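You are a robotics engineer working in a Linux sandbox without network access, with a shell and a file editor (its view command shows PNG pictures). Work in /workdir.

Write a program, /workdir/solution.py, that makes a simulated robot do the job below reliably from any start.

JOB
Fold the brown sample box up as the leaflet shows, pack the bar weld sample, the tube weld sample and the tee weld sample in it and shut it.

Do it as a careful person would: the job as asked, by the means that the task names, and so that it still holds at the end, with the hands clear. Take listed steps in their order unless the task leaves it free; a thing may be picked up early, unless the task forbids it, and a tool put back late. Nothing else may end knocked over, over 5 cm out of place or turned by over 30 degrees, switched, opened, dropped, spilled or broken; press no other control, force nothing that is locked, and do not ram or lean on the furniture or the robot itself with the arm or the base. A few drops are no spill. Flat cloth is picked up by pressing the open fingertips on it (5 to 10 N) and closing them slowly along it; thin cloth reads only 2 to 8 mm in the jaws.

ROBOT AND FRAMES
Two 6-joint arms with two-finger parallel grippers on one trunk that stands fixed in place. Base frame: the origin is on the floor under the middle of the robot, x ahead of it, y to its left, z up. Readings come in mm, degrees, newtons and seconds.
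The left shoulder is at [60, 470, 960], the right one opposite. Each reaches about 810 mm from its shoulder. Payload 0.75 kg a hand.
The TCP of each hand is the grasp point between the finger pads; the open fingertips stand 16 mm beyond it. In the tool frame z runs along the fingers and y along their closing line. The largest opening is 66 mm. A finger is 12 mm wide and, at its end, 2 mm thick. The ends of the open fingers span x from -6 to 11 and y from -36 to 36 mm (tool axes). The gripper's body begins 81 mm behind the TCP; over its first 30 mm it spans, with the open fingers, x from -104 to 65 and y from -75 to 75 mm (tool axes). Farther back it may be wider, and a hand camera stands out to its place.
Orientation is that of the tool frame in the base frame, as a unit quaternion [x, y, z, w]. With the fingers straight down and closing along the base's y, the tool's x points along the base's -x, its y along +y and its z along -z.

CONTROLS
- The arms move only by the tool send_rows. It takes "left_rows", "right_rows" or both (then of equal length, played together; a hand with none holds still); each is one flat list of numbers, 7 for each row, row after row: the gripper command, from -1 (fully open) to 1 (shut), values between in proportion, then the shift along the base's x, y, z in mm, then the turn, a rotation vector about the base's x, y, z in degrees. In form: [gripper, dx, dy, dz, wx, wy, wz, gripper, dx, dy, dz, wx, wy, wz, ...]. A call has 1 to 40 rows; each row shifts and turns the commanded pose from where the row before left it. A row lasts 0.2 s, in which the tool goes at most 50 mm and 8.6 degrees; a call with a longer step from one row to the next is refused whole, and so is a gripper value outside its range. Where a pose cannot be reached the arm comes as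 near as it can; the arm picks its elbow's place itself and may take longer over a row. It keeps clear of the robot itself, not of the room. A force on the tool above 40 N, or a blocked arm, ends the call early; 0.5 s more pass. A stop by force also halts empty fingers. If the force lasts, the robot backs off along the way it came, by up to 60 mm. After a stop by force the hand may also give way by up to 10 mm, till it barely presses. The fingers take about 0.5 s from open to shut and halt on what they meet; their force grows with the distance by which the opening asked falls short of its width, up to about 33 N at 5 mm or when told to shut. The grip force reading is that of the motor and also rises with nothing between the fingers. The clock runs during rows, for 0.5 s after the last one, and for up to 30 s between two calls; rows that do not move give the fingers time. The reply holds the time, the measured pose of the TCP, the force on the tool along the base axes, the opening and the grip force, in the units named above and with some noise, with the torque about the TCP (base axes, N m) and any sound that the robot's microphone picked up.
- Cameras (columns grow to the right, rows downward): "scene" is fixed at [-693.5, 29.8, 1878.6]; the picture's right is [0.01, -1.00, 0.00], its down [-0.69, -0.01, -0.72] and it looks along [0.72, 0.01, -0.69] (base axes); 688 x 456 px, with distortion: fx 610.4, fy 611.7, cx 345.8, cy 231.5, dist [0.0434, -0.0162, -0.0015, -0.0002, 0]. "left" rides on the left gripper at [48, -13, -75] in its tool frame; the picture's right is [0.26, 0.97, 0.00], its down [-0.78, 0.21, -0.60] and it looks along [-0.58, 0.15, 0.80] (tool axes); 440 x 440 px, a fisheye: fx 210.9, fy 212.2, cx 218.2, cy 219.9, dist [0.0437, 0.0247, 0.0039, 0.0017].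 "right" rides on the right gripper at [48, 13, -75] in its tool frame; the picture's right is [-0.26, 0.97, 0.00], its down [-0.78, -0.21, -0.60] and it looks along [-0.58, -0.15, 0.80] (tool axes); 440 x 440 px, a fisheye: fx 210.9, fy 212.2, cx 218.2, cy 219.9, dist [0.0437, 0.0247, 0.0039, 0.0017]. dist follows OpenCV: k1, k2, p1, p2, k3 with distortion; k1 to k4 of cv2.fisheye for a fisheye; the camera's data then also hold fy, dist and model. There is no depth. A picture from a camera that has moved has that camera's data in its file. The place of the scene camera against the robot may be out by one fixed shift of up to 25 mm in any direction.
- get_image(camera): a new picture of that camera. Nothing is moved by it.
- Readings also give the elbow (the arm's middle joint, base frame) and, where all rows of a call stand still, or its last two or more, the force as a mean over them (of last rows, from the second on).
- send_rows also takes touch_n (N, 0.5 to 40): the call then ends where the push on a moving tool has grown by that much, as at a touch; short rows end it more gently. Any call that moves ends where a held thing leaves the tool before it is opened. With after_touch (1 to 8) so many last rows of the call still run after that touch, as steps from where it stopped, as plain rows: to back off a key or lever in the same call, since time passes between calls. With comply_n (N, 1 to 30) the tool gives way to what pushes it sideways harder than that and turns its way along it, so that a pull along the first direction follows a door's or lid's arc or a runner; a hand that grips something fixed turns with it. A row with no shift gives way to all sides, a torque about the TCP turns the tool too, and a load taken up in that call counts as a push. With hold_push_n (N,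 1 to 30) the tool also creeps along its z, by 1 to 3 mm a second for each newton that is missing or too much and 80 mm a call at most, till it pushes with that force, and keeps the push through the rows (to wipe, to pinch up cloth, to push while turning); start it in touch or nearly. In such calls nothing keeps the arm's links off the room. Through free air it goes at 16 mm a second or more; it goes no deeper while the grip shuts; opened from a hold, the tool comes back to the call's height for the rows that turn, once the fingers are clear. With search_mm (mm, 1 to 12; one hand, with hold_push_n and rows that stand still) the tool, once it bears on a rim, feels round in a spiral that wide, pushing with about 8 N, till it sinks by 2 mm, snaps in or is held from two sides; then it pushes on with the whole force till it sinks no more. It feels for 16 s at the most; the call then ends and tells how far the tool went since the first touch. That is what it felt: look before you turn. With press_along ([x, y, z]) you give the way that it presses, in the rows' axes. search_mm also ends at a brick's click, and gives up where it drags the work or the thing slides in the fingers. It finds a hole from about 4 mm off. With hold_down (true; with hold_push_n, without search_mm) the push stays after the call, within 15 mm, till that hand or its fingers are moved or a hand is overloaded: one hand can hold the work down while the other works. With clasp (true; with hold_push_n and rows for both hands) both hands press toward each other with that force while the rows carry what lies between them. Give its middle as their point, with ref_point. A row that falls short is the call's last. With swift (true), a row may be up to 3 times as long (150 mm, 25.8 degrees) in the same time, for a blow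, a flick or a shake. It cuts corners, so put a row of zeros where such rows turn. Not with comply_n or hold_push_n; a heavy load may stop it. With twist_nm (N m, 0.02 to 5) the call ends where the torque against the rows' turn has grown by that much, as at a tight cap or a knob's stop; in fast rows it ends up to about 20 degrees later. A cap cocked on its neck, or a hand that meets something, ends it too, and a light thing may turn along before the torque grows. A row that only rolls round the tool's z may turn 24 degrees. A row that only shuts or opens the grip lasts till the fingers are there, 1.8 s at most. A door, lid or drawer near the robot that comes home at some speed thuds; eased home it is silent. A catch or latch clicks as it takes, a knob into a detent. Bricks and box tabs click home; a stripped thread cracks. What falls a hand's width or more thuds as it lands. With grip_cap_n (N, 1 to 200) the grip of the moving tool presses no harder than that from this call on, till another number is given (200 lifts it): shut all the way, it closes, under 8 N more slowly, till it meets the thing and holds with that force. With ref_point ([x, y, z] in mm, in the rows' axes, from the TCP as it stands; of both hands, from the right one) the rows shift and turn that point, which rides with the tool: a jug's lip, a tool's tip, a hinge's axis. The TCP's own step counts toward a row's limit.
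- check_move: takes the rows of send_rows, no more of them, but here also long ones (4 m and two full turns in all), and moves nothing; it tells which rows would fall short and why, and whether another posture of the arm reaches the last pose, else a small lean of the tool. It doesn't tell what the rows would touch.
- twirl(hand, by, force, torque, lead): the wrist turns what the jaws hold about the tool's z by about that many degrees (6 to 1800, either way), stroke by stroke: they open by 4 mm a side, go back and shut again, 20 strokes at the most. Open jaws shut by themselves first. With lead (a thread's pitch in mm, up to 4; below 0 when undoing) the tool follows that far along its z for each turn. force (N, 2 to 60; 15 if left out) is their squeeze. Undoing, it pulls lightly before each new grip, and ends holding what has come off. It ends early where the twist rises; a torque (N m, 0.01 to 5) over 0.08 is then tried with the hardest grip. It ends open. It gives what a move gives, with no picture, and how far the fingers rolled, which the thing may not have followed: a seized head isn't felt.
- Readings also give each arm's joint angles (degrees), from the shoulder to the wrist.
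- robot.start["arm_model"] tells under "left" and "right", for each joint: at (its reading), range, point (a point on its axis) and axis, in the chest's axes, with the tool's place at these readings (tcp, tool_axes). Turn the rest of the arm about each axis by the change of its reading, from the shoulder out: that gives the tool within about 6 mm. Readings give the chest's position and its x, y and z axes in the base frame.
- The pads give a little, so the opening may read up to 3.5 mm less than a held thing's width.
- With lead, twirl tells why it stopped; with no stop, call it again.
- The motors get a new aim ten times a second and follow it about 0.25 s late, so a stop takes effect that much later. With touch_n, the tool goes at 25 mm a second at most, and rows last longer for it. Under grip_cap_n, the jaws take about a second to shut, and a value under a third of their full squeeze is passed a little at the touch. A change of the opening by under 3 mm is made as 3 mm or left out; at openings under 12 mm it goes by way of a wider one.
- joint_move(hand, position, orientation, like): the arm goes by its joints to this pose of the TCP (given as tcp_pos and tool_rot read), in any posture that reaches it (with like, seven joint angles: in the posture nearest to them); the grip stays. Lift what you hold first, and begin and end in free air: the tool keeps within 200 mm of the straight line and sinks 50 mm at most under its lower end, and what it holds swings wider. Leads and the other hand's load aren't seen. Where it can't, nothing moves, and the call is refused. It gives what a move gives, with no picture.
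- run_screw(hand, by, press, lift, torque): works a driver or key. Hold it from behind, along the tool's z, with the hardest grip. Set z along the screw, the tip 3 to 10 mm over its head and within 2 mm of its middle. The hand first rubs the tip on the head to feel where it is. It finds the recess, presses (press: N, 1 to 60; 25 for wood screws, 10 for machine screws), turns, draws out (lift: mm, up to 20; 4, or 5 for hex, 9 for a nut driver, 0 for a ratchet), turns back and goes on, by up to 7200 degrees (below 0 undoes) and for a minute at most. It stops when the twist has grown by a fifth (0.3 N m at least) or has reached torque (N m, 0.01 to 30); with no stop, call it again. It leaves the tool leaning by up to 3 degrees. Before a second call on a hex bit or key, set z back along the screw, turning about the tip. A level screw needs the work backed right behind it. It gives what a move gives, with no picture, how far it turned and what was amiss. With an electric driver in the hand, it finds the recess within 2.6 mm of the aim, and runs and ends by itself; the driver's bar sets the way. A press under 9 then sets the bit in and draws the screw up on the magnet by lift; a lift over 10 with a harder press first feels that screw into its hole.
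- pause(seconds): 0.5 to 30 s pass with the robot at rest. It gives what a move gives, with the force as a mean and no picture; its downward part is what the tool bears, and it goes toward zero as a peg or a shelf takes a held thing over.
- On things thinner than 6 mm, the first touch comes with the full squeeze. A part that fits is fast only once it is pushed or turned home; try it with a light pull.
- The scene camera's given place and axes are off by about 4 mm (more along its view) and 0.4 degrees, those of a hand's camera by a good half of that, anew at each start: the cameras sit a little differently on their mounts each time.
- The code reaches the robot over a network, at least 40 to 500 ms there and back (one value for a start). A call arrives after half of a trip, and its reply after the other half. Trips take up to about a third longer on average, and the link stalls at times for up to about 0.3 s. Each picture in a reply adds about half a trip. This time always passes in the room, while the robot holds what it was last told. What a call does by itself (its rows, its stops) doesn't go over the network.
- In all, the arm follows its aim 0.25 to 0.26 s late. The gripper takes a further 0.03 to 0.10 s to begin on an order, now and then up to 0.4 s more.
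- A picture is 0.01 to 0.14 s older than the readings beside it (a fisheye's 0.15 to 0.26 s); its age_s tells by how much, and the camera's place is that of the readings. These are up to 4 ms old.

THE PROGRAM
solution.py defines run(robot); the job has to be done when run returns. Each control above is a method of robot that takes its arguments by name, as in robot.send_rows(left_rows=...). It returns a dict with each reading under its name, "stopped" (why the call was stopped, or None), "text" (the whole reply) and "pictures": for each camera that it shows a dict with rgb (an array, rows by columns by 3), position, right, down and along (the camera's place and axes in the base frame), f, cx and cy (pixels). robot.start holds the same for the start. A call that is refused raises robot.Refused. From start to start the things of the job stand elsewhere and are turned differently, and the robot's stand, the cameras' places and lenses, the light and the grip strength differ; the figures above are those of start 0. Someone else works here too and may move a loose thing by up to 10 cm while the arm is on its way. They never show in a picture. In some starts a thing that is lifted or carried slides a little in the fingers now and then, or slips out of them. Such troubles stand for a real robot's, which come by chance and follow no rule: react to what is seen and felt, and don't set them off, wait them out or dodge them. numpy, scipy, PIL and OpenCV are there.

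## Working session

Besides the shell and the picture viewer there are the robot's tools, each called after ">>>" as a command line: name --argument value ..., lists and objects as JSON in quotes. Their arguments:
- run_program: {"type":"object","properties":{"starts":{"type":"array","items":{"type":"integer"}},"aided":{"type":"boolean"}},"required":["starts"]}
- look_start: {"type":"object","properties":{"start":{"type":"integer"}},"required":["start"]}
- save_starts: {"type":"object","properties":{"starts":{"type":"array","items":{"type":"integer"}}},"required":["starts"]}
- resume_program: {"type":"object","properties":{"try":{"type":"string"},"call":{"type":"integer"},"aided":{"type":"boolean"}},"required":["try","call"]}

Start 0 reads:
time: 0.0
left_tcp_pos: [356.5, 218.8, 1061.0]
left_tool_rot: [0.0, 1.0, 0.008, -0.008]
left_wrist_force: [0.1, -0.2, 0.4]
left_torque: [-0.01, -0.03, 0.04]
left_finger_gap: 66.0
left_finger_force: 0.0
left_joint angles: [40.3, 6.5, 0.0, 81.6, -0.1, 93.1, 40.2]
left_elbow: [131.1, 410.1, 1251.1]
right_tcp_pos: [375.2, -647.8, 1008.9]
right_tool_rot: [0.002, 1.0, 0.006, -0.012]
right_wrist_force: [0.5, -0.4, -0.1]
right_torque: [0.04, -0.01, 0.01]
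right_finger_gap: 66.0
right_finger_force: 0.1
right_joint angles: [-29.4, 2.3, 0.0, 97.1, -0.1, 82.2, -29.3]
right_elbow: [123.0, -505.1, 1257.1]
chest position: [-0.0, -0.0, 960.2]
chest axes: [[1.0, 0.0004, 0.0], [-0.0004, 1.0, 0.0], [0.0, 0.0, 1.0]]
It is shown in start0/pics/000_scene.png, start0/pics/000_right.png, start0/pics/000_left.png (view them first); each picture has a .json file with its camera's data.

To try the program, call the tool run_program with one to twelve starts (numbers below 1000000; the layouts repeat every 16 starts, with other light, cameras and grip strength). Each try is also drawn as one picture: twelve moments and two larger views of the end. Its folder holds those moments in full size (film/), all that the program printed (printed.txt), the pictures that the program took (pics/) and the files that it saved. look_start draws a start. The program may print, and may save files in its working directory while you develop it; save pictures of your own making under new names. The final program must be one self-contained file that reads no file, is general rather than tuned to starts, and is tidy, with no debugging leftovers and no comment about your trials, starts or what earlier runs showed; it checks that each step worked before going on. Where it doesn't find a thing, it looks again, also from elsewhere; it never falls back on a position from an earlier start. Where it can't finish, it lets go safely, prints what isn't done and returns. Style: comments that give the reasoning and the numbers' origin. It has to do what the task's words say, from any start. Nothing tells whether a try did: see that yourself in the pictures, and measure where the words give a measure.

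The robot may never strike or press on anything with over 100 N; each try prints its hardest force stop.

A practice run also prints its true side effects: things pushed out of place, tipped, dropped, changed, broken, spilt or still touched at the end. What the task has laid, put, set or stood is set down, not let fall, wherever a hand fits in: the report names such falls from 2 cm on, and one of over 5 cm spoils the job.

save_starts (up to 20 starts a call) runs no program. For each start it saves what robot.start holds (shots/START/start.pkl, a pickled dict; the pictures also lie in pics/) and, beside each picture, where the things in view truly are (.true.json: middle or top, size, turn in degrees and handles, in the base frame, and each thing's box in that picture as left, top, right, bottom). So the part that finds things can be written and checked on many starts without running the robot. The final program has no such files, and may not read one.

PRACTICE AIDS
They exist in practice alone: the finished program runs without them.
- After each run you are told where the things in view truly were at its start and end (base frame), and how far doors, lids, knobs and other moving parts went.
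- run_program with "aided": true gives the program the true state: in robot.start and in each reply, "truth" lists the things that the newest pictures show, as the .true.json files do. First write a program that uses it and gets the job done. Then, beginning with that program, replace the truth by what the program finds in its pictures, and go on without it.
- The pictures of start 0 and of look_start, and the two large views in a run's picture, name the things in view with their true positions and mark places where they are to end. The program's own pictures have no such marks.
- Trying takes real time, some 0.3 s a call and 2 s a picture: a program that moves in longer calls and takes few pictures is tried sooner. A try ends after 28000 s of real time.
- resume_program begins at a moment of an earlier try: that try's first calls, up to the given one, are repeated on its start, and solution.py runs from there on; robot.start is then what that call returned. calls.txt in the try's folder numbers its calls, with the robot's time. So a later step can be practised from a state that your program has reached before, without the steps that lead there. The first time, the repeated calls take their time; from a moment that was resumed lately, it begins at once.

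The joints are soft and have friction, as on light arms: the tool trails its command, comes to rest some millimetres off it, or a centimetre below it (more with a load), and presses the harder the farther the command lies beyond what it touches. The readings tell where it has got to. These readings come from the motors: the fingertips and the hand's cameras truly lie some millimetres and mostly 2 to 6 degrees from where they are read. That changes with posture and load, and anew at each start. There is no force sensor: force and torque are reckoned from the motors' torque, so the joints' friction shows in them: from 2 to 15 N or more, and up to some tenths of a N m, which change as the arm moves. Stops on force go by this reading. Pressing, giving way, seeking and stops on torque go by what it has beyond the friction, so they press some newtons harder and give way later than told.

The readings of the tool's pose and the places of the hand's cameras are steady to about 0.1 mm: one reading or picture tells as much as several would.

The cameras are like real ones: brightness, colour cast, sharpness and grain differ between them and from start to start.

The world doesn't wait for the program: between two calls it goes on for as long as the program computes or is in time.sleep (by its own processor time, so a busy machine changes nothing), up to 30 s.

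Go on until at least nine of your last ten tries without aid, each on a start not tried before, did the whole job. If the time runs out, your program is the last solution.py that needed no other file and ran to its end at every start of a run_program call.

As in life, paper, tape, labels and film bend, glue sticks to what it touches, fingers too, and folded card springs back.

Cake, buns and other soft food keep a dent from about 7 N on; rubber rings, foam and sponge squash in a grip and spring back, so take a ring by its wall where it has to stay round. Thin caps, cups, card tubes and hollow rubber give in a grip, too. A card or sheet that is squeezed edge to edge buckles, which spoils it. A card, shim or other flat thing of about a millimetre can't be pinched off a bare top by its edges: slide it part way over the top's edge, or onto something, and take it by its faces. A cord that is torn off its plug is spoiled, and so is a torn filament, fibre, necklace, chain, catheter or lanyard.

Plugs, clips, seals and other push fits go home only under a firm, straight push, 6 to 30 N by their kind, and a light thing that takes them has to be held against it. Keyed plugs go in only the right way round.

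```bash
cd /workdir; ls -laR . | head -50; cat start0/pics/*.json; nproc; free -g; python3 -V
```

```text
.:
total 16
drwxr-xr-x  4 agent agent 4096 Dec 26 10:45 .
drwxr-xr-x 22 root  root  4096 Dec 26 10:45 ..
drwxr-xr-x  2 agent agent 4096 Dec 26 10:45 pics
drwxr-xr-x  3 agent agent 4096 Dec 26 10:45 start0

./pics:
total 8
drwxr-xr-x 2 agent agent 4096 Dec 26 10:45 .
drwxr-xr-x 4 agent agent 4096 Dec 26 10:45 ..

./start0:
total 12
drwxr-xr-x 3 agent agent 4096 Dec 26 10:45 .
drwxr-xr-x 4 agent agent 4096 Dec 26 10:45 ..
drwxr-xr-x 2 agent agent 4096 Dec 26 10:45 pics

./start0/pics:
total 932
drwxr-xr-x 2 agent agent   4096 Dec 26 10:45 .
drwxr-xr-x 3 agent agent   4096 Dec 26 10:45 ..
-rw-r--r-- 1 agent agent    271 Jan  1  1970 000_left.json
-rw-r--r-- 1 agent agent 268865 Jan  1  1970 000_left.png
-rw-r--r-- 1 agent agent    273 Jan  1  1970 000_right.json
-rw-r--r-- 1 agent agent 268434 Jan  1  1970 000_right.png
-rw-r--r-- 1 agent agent    275 Jan  1  1970 000_scene.json
-rw-r--r-- 1 agent agent 392879 Jan  1  1970 000_scene.png
{"position": [310.3, 204.8, 1136.2], "right": [-0.2545, 0.9668, 0.0194], "down": [0.7861, 0.1951, 0.5866], "along": [0.5633, 0.1646, -0.8096], "f": 210.9, "cx": 218.2, "cy": 219.9, "fy": 212.2, "dist": [0.0437, 0.0247, 0.0039, 0.0017], "model": "fisheye", "age_s": 0.252}{"position": [329.9, -636.8, 1084.9], "right": [0.2603, 0.9655, 0.0053], "down": [0.7897, -0.2161, 0.5741], "along": [0.5554, -0.1452, -0.8187], "f": 210.9, "cx": 218.2, "cy": 219.9, "fy": 212.2, "dist": [0.0437, 0.0247, 0.0039, 0.0017], "model": "fisheye", "age_s": 0.242}{"position": [-693.5, 29.8, 1878.6], "right": [0.0116, -0.9999, 0.0], "down": [-0.6901, -0.008, -0.7236], "along": [0.7236, 0.0084, -0.6902], "f": 610.4, "cx": 345.8, "cy": 231.5, "fy": 611.7, "dist": [0.0434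, -0.0162, -0.0015, -0.0002, 0], "model": "radial", "age_s": 0.044}2
               total        used        free      shared  buff/cache   available
Mem:               3           0           3           0           0           3
Swap:              0           0           0
Python 3.13.15
```

View /workdir/start0/pics/000_scene.png

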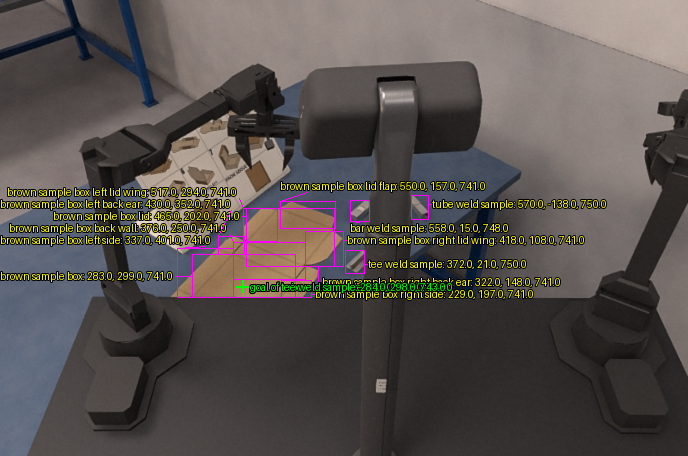

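View /workdir/start0/pics/000_right.png

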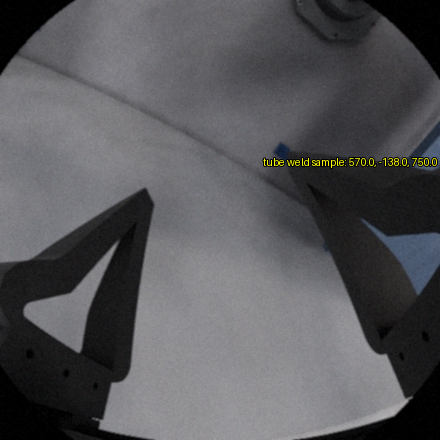

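View /workdir/start0/pics/000_left.png

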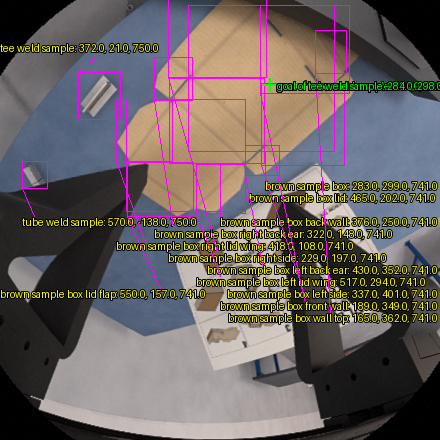

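>>> save_starts --starts '[0,1,2,3,4,5,6,7,8,9,10,11,12,13,14,15]'

```text
shots/0: start.pkl, pics/000_scene.true.json, pics/000_right.true.json, pics/000_left.true.json
shots/1: start.pkl, pics/000_scene.true.json, pics/000_right.true.json, pics/000_left.true.json
shots/2: start.pkl, pics/000_scene.true.json, pics/000_right.true.json, pics/000_left.true.json
shots/3: start.pkl, pics/000_scene.true.json, pics/000_right.true.json, pics/000_left.true.json
shots/4: start.pkl, pics/000_scene.true.json, pics/000_right.true.json, pics/000_left.true.json
shots/5: start.pkl, pics/000_scene.true.json, pics/000_right.true.json, pics/000_left.true.json
shots/6: start.pkl, pics/000_scene.true.json, pics/000_right.true.json, pics/000_left.true.json
shots/7: start.pkl, pics/000_scene.true.json, pics/000_right.true.json, pics/000_left.true.json
shots/8: start.pkl, pics/000_scene.true.json, pics/000_right.true.json, pics/000_left.true.json
shots/9: start.pkl, pics/000_scene.true.json, pics/000_right.true.json, pics/000_left.true.json
shots/10: start.pkl, pics/000_scene.true.json, pics/000_right.true.json, pics/000_left.true.json
shots/11: start.pkl, pics/000_scene.true.json, pics/000_right.true.json, pics/000_left.true.json
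shots/12: start.pkl, pics/000_scene.true.json, pics/000_right.true.json, pics/000_left.true.json
shots/13: start.pkl, pics/000_scene.true.json, pics/000_right.true.json, pics/000_left.true.json
shots/14: start.pkl, pics/000_scene.true.json, pics/000_right.true.json, pics/000_left.true.json
shots/15: start.pkl, pics/000_scene.true.json, pics/000_right.true.json, pics/000_left.true.json
```

```bash
cd /workdir; ls -R shots/0; cat shots/0/pics/000_scene.true.json; echo; cat shots/0/pics/000_left.true.json; python3 -c "
import pickle
s=pickle.load(open('shots/0/start.pkl','rb'))
for k,v in s.items():
    if k!='pictures': print(k,':',v)
for k,v in s['pictures'].items(): print(k,{a:(b if a!='rgb' else b.shape) for a,b in v.items()})
"; pip list 2>/dev/null
```

```text
shots/0:
pics
start.pkl

shots/0/pics:
000_left.json
000_left.png
000_left.true.json
000_right.json
000_right.png
000_right.true.json
000_scene.json
000_scene.png
000_scene.true.json
{"time_s": 0.0, "things": [{"name": "brown sample box", "centre": [283.0, 299.0, 741.0], "size": [183.0, 163.0, 3.0], "yaw": -118.0, "tilt": 0, "foot_top_z": [740.0, 743.0], "box": [192, 254, 295, 297]}, {"name": "bar weld sample", "centre": [558.0, 15.0, 748.0], "size": [70.0, 25.0, 16.0], "yaw": 141.0, "tilt": 0, "foot_top_z": [740.0, 756.0], "box": [350, 200, 369, 221]}, {"name": "brown sample box inside", "top": [284.0, 298.0, 743.0], "size": [156.0, 126.0], "yaw": -118.0}, {"name": "tube weld sample", "centre": [570.0, -138.0, 750.0], "size": [80.0, 20.0, 20.0], "yaw": -153.0, "tilt": 0, "foot_top_z": [740.0, 760.0], "box": [411, 195, 428, 219]}, {"name": "tee weld sample", "centre": [372.0, 21.0, 750.0], "size": [70.0, 36.0, 20.0], "yaw": -37.0, "tilt": 0, "foot_top_z": [740.0, 760.0], "box": [345, 250, 364, 273]}, {"name":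 "brown sample box back wall", "centre": [376.0, 250.0, 741.0], "moves": "turns", "axis": [-0.47, -0.88, 0.0], "pivot": [355.0, 261.0, 741.0], "now": -0.0, "shut_open": [90.0, 0.0], "box": [233, 242, 305, 279]}, {"name": "brown sample box right back ear", "centre": [322.0, 148.0, 741.0], "handles": [[342.0, 142.0, 741.0]], "moves": "turns", "axis": [-0.47, -0.88, 0.0], "pivot": [297.0, 160.0, 741.0], "now": 0.0, "shut_open": [90.0, 0.0], "box": [295, 266, 318, 287]}, {"name": "brown sample box lid", "centre": [465.0, 202.0, 741.0], "moves": "turns", "axis": [-0.47, -0.88, 0.0], "pivot": [397.0, 238.0, 741.0], "now": 0.0, "shut_open": [90.0, 0.0], "box": [246, 208, 334, 266]}, {"name": "brown sample box right lid wing", "centre": [418.0, 108.0, 741.0], "handles": [[422.0, 91.0, 741.0]], "moves": "turns", "axis": [-0.88, 0.47, 0.0], "pivot": [424.0, 126.0, 741.0], "now": 0.0, "shut_open": [90.0, 0.0], "box": [305, 231, 343, 266]}, {"name": "brown sample box right side", "centre": [229.0, 197.0, 741.0], "moves": "turns", "axis": [-0.88, 0.47, 0.0], "pivot": [240.0, 218.0, 741.0], "now": 0.0, "shut_open": [90.0, 0.0], "box": [281, 280, 311, 297]}, {"name": "brown sample box left back ear", "centre": [430.0, 352.0, 741.0], "handles": [[443.0, 334.0, 741.0]], "moves": "turns", "axis": [-0.47, -0.88, 0.0], "pivot": [406.0, 365.0, 741.0], "now": 0.0, "shut_open": [90.0, 0.0], "box": [218, 236, 244, 254]}, {"name": "brown sample box left lid wing", "centre": [517.0, 294.0, 741.0], "handles": [[533.0, 301.0, 741.0]], "moves": "turns", "axis": [0.88, -0.47, 0.0], "pivot": [506.0, 279.0, 741.0], "now": 0.0, "shut_open": [90.0, 0.0], "box": [243, 208, 277, 241]}, {"name": "brown sample box left side", "centre": [337.0, 401.0, 741.0], "moves": "turns", "axis": [0.88, -0.47, 0.0], "pivot":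 [326.0, 380.0, 741.0], "now": 0.0, "shut_open": [90.0, 0.0], "box": [177, 248, 233, 297]}, {"name": "brown sample box lid flap", "centre": [550.0, 157.0, 741.0], "handles": [[561.0, 152.0, 741.0]], "moves": "turns", "axis": [-0.47, -0.88, 0.0], "pivot": [532.0, 167.0, 741.0], "now": 0.0, "shut_open": [90.0, 0.0], "box": [280, 201, 335, 228]}, {"name": "brown sample box front wall", "centre": [189.0, 349.0, 741.0], "moves": "turns", "axis": [0.47, 0.88, 0.0], "pivot": [211.0, 337.0, 741.0], "now": -0.0, "shut_open": [90.0, 0.0]}, {"name": "brown sample box wall top", "centre": [165.0, 362.0, 741.0], "moves": "turns", "axis": [0.47, 0.88, 0.0], "pivot": [168.0, 360.0, 741.0], "now": -0.0, "shut_open": [90.0, 0.0]}]}
{"time_s": 0.0, "things": [{"name": "brown sample box", "centre": [283.0, 299.0, 741.0], "size": [183.0, 163.0, 3.0], "yaw": -118.0, "tilt": 0, "foot_top_z": [740.0, 743.0], "box": [188, 5, 334, 151]}, {"name": "bar weld sample", "centre": [558.0, 15.0, 748.0], "size": [70.0, 25.0, 16.0], "yaw": 141.0, "tilt": 0, "foot_top_z": [740.0, 756.0]}, {"name": "brown sample box inside", "top": [284.0, 298.0, 743.0], "size": [156.0, 126.0], "yaw": -118.0}, {"name": "tube weld sample", "centre": [570.0, -138.0, 750.0], "size": [80.0, 20.0, 20.0], "yaw": -153.0, "tilt": 0, "foot_top_z": [740.0, 760.0], "box": [22, 161, 47, 188]}, {"name": "tee weld sample", "centre": [372.0, 21.0, 750.0], "size": [70.0, 36.0, 20.0], "yaw": -37.0, "tilt": 0, "foot_top_z": [740.0, 760.0], "box": [78, 72, 120, 119]}, {"name": "brown sample box back wall", "centre": [376.0, 250.0, 741.0], "moves": "turns", "axis": [-0.47, -0.88, 0.0], "pivot": [355.0, 261.0, 741.0], "now": -0.0, "shut_open": [90.0, 0.0], "box": [169, 78, 264, 163]}, {"name": "brown sample box right back ear", "centre": [322.0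, 148.0, 741.0], "handles": [[342.0, 142.0, 741.0]], "moves": "turns", "axis": [-0.47, -0.88, 0.0], "pivot": [297.0, 160.0, 741.0], "now": 0.0, "shut_open": [90.0, 0.0], "box": [154, 57, 192, 100]}, {"name": "brown sample box lid", "centre": [465.0, 202.0, 741.0], "moves": "turns", "axis": [-0.47, -0.88, 0.0], "pivot": [397.0, 238.0, 741.0], "now": 0.0, "shut_open": [90.0, 0.0], "box": [126, 99, 245, 211]}, {"name": "brown sample box right lid wing", "centre": [418.0, 108.0, 741.0], "handles": [[422.0, 91.0, 741.0]], "moves": "turns", "axis": [-0.88, 0.47, 0.0], "pivot": [424.0, 126.0, 741.0], "now": 0.0, "shut_open": [90.0, 0.0], "box": [116, 99, 172, 161]}, {"name": "brown sample box right side", "centre": [229.0, 197.0, 741.0], "moves": "turns", "axis": [-0.88, 0.47, 0.0], "pivot": [240.0, 218.0, 741.0], "now": 0.0, "shut_open": [90.0, 0.0], "box": [168, -4, 266, 77]}, {"name": "brown sample box left back ear", "centre": [430.0, 352.0, 741.0], "handles": [[443.0, 334.0, 741.0]], "moves": "turns", "axis": [-0.47, -0.88, 0.0], "pivot": [406.0, 365.0, 741.0], "now": 0.0, "shut_open": [90.0, 0.0], "box": [245, 145, 279, 175]}, {"name": "brown sample box left lid wing", "centre": [517.0, 294.0, 741.0], "handles": [[533.0, 301.0, 741.0]], "moves": "turns", "axis": [0.88, -0.47, 0.0], "pivot": [506.0, 279.0, 741.0], "now": 0.0, "shut_open": [90.0, 0.0], "box": [196, 164, 245, 213]}, {"name": "brown sample box left side", "centre": [337.0, 401.0, 741.0], "moves": "turns", "axis": [0.88, -0.47, 0.0], "pivot": [326.0, 380.0, 741.0], "now": 0.0, "shut_open": [90.0, 0.0], "box": [261, 83, 344, 165]}, {"name": "brown sample box lid flap", "centre": [550.0, 157.0, 741.0], "handles": [[561.0, 152.0, 741.0]], "moves": "turns", "axis": [-0.47, -0.88, 0.0], "pivot": [532.0, 167.0, 741.0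], "now": 0.0, "shut_open": [90.0, 0.0], "box": [127, 162, 193, 216]}, {"name": "brown sample box front wall", "centre": [189.0, 349.0, 741.0], "moves": "turns", "axis": [0.47, 0.88, 0.0], "pivot": [211.0, 337.0, 741.0], "now": -0.0, "shut_open": [90.0, 0.0], "box": [260, 5, 349, 93]}, {"name": "brown sample box wall top", "centre": [165.0, 362.0, 741.0], "moves": "turns", "axis": [0.47, 0.88, 0.0], "pivot": [168.0, 360.0, 741.0], "now": -0.0, "shut_open": [90.0, 0.0], "box": [315, 30, 346, 73]}]}stopped : None
text : time: 0.0
left_tcp_pos: [356.5, 218.8, 1061.0]
left_tool_rot: [0.0, 1.0, 0.008, -0.008]
left_wrist_force: [0.1, -0.2, 0.4]
left_torque: [-0.01, -0.03, 0.04]
left_finger_gap: 66.0
left_finger_force: 0.0
left_joint angles: [40.3, 6.5, 0.0, 81.6, -0.1, 93.1, 40.2]
left_elbow: [131.1, 410.1, 1251.1]
right_tcp_pos: [375.2, -647.8, 1008.9]
right_tool_rot: [0.002, 1.0, 0.006, -0.012]
right_wrist_force: [0.5, -0.4, -0.1]
right_torque: [0.04, -0.01, 0.01]
right_finger_gap: 66.0
right_finger_force: 0.1
right_joint angles: [-29.4, 2.3, 0.0, 97.1, -0.1, 82.2, -29.3]
right_elbow: [123.0, -505.1, 1257.1]
chest position: [-0.0, -0.0, 960.2]
chest axes: [[1.0, 0.0004, 0.0], [-0.0004, 1.0, 0.0], [0.0, 0.0, 1.0]]
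time : 0.0
left_tcp_pos : [356.5, 218.8, 1061.0]
left_tool_rot : [0.0, 1.0, 0.008, -0.008]
left_wrist_force : [0.1, -0.2, 0.4]
left_torque : [-0.01, -0.03, 0.04]
left_finger_gap : 66.0
left_finger_force : 0.0
left_joint angles : [40.3, 6.5, 0.0, 81.6, -0.1, 93.1, 40.2]
left_elbow : [131.1, 410.1, 1251.1]
right_tcp_pos : [375.2, -647.8, 1008.9]
right_tool_rot : [0.002, 1.0, 0.006, -0.012]
right_wrist_force : [0.5, -0.4, -0.1]
right_torque : [0.04, -0.01, 0.01]
right_finger_gap : 66.0
right_finger_force : 0.1
right_joint angles : [-29.4, 2.3, 0.0, 97.1, -0.1, 82.2, -29.3]
right_elbow : [123.0, -505.1, 1257.1]
chest position : [-0.0, -0.0, 960.2]
chest axes : [[1.0, 0.0004, 0.0], [-0.0004, 1.0, 0.0], [0.0, 0.0, 1.0]]
arm_model : {'left': {'at': [40.3, 6.54, 0.0, 81.64, -0.07, 93.14, 40.2], 'range': [[-175.0, 175.0], [-104.0, 70.0], [0.0, 0.0], [2.0, 178.0], [-175.0, 175.0], [-105.0, 126.0], [-175.0, 175.0]], 'point': [[60.0, 470.0, -48.0], [60.0, 470.0, 0.0], [60.0, 470.0, 0.0], [131.2, 409.7, 291.3], [283.6, 280.4, 297.6], [359.9, 215.7, 300.8], [358.1, 217.4, 196.1]], 'axis': [[0.0, 0.0, -1.0], [0.6467, 0.7627, 0.0], [0.0, 0.0, 0.0], [0.6467, 0.7627, 0.0], [-0.7623, 0.6464, -0.0318], [0.6467, 0.7627, 0.0013], [0.0167, -0.0158, 0.9997]], 'slides': [False, False, False, False, False, False, False], 'tcp': [356.6, 218.9, 101.1], 'tool_axes': [[-0.9999, 0.0007, 0.016], [0.0009, 0.9999, 0.0158], [-0.0159, 0.0158, -0.9997]]}, 'right': {'at': [-29.44, 2.31, 0.0, 97.1, -0.08, 82.21, -29.26], 'range': [[-175.0, 175.0], [-104.0, 70.0], [0.0, 0.0], [2.0, 178.0], [-175.0, 175.0], [-105.0, 126.0], [-175.0, 175.0]], 'point': [[60.0, -470.0, -48.1], [60.0, -470.0, 0.0], [60.0, -470.0, 0.0], [122.3, -505.2, 297.4], [294.2, -602.2, 264.7], [380.1, -650.7, 248.3], [377.4, -649.3, 143.6]],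 'axis': [[0.0, 0.0, 1.0], [0.4915, 0.8709, 0.0], [0.0, 0.0, 0.0], [0.4915, 0.8709, 0.0], [0.8591, -0.4849, -0.1635], [0.4913, 0.871, -0.0014], [-0.0253, 0.0126, -0.9996]], 'slides': [False, False, False, False, False, False, False], 'tcp': [375.1, -648.1, 48.7], 'tool_axes': [[-0.9997, 0.0036, 0.0246], [0.0039, 0.9999, 0.0126], [-0.0245, 0.0126, -0.9996]]}}
scene {'position': array([-693.5,   29.8, 1878.6]), 'right': array([ 0.0116, -0.9999,  0.    ]), 'down': array([-0.6901, -0.008 , -0.7236]), 'along': array([ 0.7236,  0.0084, -0.6902]), 'f': 610.4, 'cx': 345.8, 'cy': 231.5, 'fy': 611.7, 'dist': array([ 0.0434, -0.0162, -0.0015, -0.0002,  0.    ]), 'model': 'radial', 'age_s': 0.044, 'rgb': (456, 688, 3)}
right {'position': array([ 329.9, -636.8, 1084.9]), 'right': array([0.2603, 0.9655, 0.0053]), 'down': array([ 0.7897, -0.2161,  0.5741]), 'along': array([ 0.5554, -0.1452, -0.8187]), 'f': 210.9, 'cx': 218.2, 'cy': 219.9, 'fy': 212.2, 'dist': array([0.0437, 0.0247, 0.0039, 0.0017]), 'model': 'fisheye', 'age_s': 0.242, 'rgb': (440, 440, 3)}
left {'position': array([ 310.3,  204.8, 1136.2]), 'right': array([-0.2545,  0.9668,  0.0194]), 'down': array([0.7861, 0.1951, 0.5866]), 'along': array([ 0.5633,  0.1646, -0.8096]), 'f': 210.9, 'cx': 218.2, 'cy': 219.9, 'fy': 212.2, 'dist': array([0.0437, 0.0247, 0.0039, 0.0017]), 'model': 'fisheye', 'age_s': 0.252, 'rgb': (440, 440, 3)}
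```

```bash
cd /workdir; mkdir -p v; python3 -c "
from PIL import Image
for c,(w,h) in (('scene',(688,456)),('left',(440,440)),('right',(440,440))):
  for g in range(4 if c=='scene' else 2):
    n=4 if c=='scene' else 8
    cols=2 if c=='scene' else 4
    im=Image.new('RGB',(w*cols,h*2))
    for i in range(n):
        im.paste(Image.open(f'shots/{g*n+i}/pics/000_{c}.png'),((i%cols)*w,(i//cols)*h))
    im.save(f'v/{c}{g}.png')
Image.open('shots/0/pics/000_left.png').resize((1320,1320),Image.LANCZOS).save('v/l0.png')
"
python3 - <<'E'
import json,pickle
for s in range(16):
    T={}
    for c in ('scene','left','right'):
        for t in json.load(open(f'/workdir/shots/{s}/pics/000_{c}.true.json'))['things']: T[t['name']]=t
    st=pickle.load(open(f'/workdir/shots/{s}/start.pkl','rb'))
    print(s, st['left_tcp_pos'], st['right_tcp_pos'], st['chest position'])
    for n in T:
        if 'size' in T[n]: print('   ',n,T[n].get('centre',T[n].get('top')),T[n]['size'],T[n]['yaw'])
E
```

```text
0 [356.5, 218.8, 1061.0] [375.2, -647.8, 1008.9] [-0.0, -0.0, 960.2]
    brown sample box [283.0, 299.0, 741.0] [183.0, 163.0, 3.0] -118.0
    bar weld sample [558.0, 15.0, 748.0] [70.0, 25.0, 16.0] 141.0
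    brown sample box inside [284.0, 298.0, 743.0] [156.0, 126.0] -118.0
    tube weld sample [570.0, -138.0, 750.0] [80.0, 20.0, 20.0] -153.0
    tee weld sample [372.0, 21.0, 750.0] [70.0, 36.0, 20.0] -37.0
1 [288.2, 16.3, 1039.7] [369.8, -275.2, 1022.4] [0.1, 0.1, 960.2]
    brown sample box [388.0, 59.0, 741.0] [183.0, 163.0, 3.0] 1.0
    bar weld sample [589.0, -182.0, 748.0] [70.0, 25.0, 16.0] -49.0
    brown sample box inside [388.0, 60.0, 743.0] [156.0, 126.0] 1.0
    tube weld sample [497.0, -300.0, 750.0] [80.0, 20.0, 20.0] -108.0
    tee weld sample [334.0, -276.0, 750.0] [70.0, 36.0, 20.0] -48.0
2 [342.1, 85.0, 974.7] [361.4, -280.1, 1061.6] [0.1, 0.0, 960.0]
    brown sample box [468.0, 6.0, 741.0] [183.0, 163.0, 3.0] -8.0
    bar weld sample [605.0, -251.0, 748.0] [70.0, 25.0, 16.0] 0.0
    brown sample box inside [468.0, 8.0, 743.0] [156.0, 126.0] -8.0
    tube weld sample [627.0, -157.0, 750.0] [80.0, 20.0, 20.0] -109.0
    tee weld sample [462.0, -240.0, 750.0] [70.0, 36.0, 20.0] -28.0
3 [379.9, 462.5, 1007.9] [285.6, 18.2, 961.3] [0.1, -0.0, 960.1]
    brown sample box [321.0, 294.0, 741.0] [183.0, 163.0, 3.0] 45.0
    bar weld sample [582.0, 143.0, 748.0] [70.0, 25.0, 16.0] 106.0
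    brown sample box inside [320.0, 296.0, 743.0] [156.0, 126.0] 45.0
    tube weld sample [545.0, 249.0, 750.0] [80.0, 20.0, 20.0] 34.0
    tee weld sample [452.0, -155.0, 750.0] [70.0, 36.0, 20.0] -48.0
    leaflet [606.0, 467.0, 873.0] [420.0, 193.0, 265.0] -55.0
4 [357.5, 216.6, 1052.9] [448.1, -725.1, 931.8] [0.2, 0.1, 960.1]
    brown sample box [380.0, 250.0, 741.0] [183.0, 163.0, 3.0] 71.0
    bar weld sample [409.0, -130.0, 748.0] [70.0, 25.0, 16.0] 116.0
    brown sample box inside [378.0, 250.0, 743.0] [156.0, 126.0] 71.0
    tube weld sample [552.0, -5.0, 750.0] [80.0, 20.0, 20.0] -60.0
    tee weld sample [602.0, -158.0, 750.0] [70.0, 36.0, 20.0] -4.0
5 [282.6, 59.0, 1060.7] [368.9, -249.4, 1029.1] [0.0, 0.0, 959.9]
    brown sample box [324.0, 59.0, 741.0] [183.0, 163.0, 3.0] -24.0
    bar weld sample [313.0, -291.0, 748.0] [70.0, 25.0, 16.0] -168.0
    brown sample box inside [325.0, 60.0, 743.0] [156.0, 126.0] -24.0
    tube weld sample [298.0, -203.0, 750.0] [80.0, 20.0, 20.0] 168.0
    tee weld sample [554.0, -235.0, 750.0] [70.0, 36.0, 20.0] 178.0
6 [373.5, 188.0, 1021.0] [339.0, -95.9, 988.6] [0.2, 0.0, 959.9]
    brown sample box [352.0, 190.0, 741.0] [183.0, 163.0, 3.0] 49.0
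    bar weld sample [613.0, -79.0, 748.0] [70.0, 25.0, 16.0] -22.0
    brown sample box inside [350.0, 191.0, 743.0] [156.0, 126.0] 49.0
    tube weld sample [525.0, -29.0, 750.0] [80.0, 20.0, 20.0] 65.0
    tee weld sample [419.0, -110.0, 750.0] [70.0, 36.0, 20.0] -42.0
7 [342.2, 84.8, 1008.9] [411.7, -260.0, 1005.6] [0.1, -0.0, 960.1]
    brown sample box [474.0, 31.0, 741.0] [183.0, 163.0, 3.0] 12.0
    bar weld sample [509.0, -228.0, 748.0] [70.0, 25.0, 16.0] 30.0
    brown sample box inside [474.0, 33.0, 743.0] [156.0, 126.0] 12.0
    tube weld sample [392.0, -259.0, 750.0] [80.0, 20.0, 20.0] 177.0
    tee weld sample [554.0, -343.0, 750.0] [70.0, 36.0, 20.0] -90.0
8 [347.8, 62.6, 1016.2] [359.5, -333.9, 982.1] [0.1, -0.1, 959.7]
    brown sample box [462.0, 74.0, 741.0] [183.0, 163.0, 3.0] -11.0
    bar weld sample [601.0, -328.0, 748.0] [70.0, 25.0, 16.0] 69.0
    brown sample box inside [463.0, 75.0, 743.0] [156.0, 126.0] -11.0
    tube weld sample [398.0, -207.0, 750.0] [80.0, 20.0, 20.0] 180.0
    tee weld sample [522.0, -233.0, 750.0] [70.0, 36.0, 20.0] -79.0
9 [288.3, 10.1, 1043.7] [293.0, -367.2, 1008.9] [0.1, 0.1, 960.0]
    brown sample box [430.0, 42.0, 741.0] [183.0, 163.0, 3.0] 2.0
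    bar weld sample [401.0, -226.0, 748.0] [70.0, 25.0, 16.0] -79.0
    brown sample box inside [430.0, 43.0, 743.0] [156.0, 126.0] 2.0
    tube weld sample [325.0, -355.0, 750.0] [80.0, 20.0, 20.0] 122.0
    tee weld sample [524.0, -385.0, 750.0] [70.0, 36.0, 20.0] 137.0
10 [400.5, 324.8, 1025.1] [381.7, -634.4, 990.5] [0.1, -0.1, 960.0]
    brown sample box [433.0, 253.0, 741.0] [183.0, 163.0, 3.0] 26.0
    bar weld sample [548.0, 21.0, 748.0] [70.0, 25.0, 16.0] -129.0
    brown sample box inside [432.0, 254.0, 743.0] [156.0, 126.0] 26.0
    tube weld sample [452.0, -31.0, 750.0] [80.0, 20.0, 20.0] -51.0
    tee weld sample [618.0, 71.0, 750.0] [70.0, 36.0, 20.0] 143.0
11 [377.3, 178.5, 1001.3] [321.9, -145.0, 1030.0] [0.1, 0.0, 960.1]
    brown sample box [302.0, 171.0, 741.0] [183.0, 163.0, 3.0] 51.0
    bar weld sample [596.0, -97.0, 748.0] [70.0, 25.0, 16.0] 4.0
    brown sample box inside [300.0, 172.0, 743.0] [156.0, 126.0] 51.0
    tube weld sample [395.0, -86.0, 750.0] [80.0, 20.0, 20.0] -46.0
    tee weld sample [481.0, -150.0, 750.0] [70.0, 36.0, 20.0] -67.0
12 [287.0, 31.6, 1038.1] [420.4, -322.0, 1047.4] [-0.0, 0.0, 960.0]
    brown sample box [466.0, 16.0, 741.0] [183.0, 163.0, 3.0] 3.0
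    bar weld sample [317.0, -193.0, 748.0] [70.0, 25.0, 16.0] -50.0
    brown sample box inside [466.0, 18.0, 743.0] [156.0, 126.0] 3.0
    tube weld sample [539.0, -382.0, 750.0] [80.0, 20.0, 20.0] 159.0
    tee weld sample [305.0, -298.0, 750.0] [70.0, 36.0, 20.0] 79.0
13 [287.6, 5.8, 941.7] [392.7, -423.5, 1003.9] [0.0, -0.0, 960.1]
    brown sample box [397.0, -6.0, 741.0] [183.0, 163.0, 3.0] -5.0
    bar weld sample [304.0, -328.0, 748.0] [70.0, 25.0, 16.0] 88.0
    brown sample box inside [397.0, -5.0, 743.0] [156.0, 126.0] -5.0
    tube weld sample [341.0, -233.0, 750.0] [80.0, 20.0, 20.0] 131.0
    tee weld sample [527.0, -316.0, 750.0] [70.0, 36.0, 20.0] -174.0
14 [349.7, 231.0, 1067.2] [343.3, -79.2, 1010.3] [-0.2, -0.2, 959.9]
    brown sample box [424.0, 208.0, 741.0] [183.0, 163.0, 3.0] 27.0
    bar weld sample [385.0, -89.0, 748.0] [70.0, 25.0, 16.0] 5.0
    brown sample box inside [423.0, 209.0, 743.0] [156.0, 126.0] 27.0
    tube weld sample [510.0, -32.0, 750.0] [80.0, 20.0, 20.0] 75.0
    tee weld sample [646.0, 136.0, 750.0] [70.0, 36.0, 20.0] 55.0
15 [352.1, 21.1, 1010.5] [428.4, -376.5, 1073.4] [-0.1, -0.2, 959.8]
    brown sample box [436.0, 19.0, 741.0] [183.0, 163.0, 3.0] 22.0
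    bar weld sample [364.0, -335.0, 748.0] [70.0, 25.0, 16.0] -7.0
    brown sample box inside [436.0, 21.0, 743.0] [156.0, 126.0] 22.0
    tube weld sample [495.0, -231.0, 750.0] [80.0, 20.0, 20.0] -89.0
    tee weld sample [558.0, -277.0, 750.0] [70.0, 36.0, 20.0] -66.0
```

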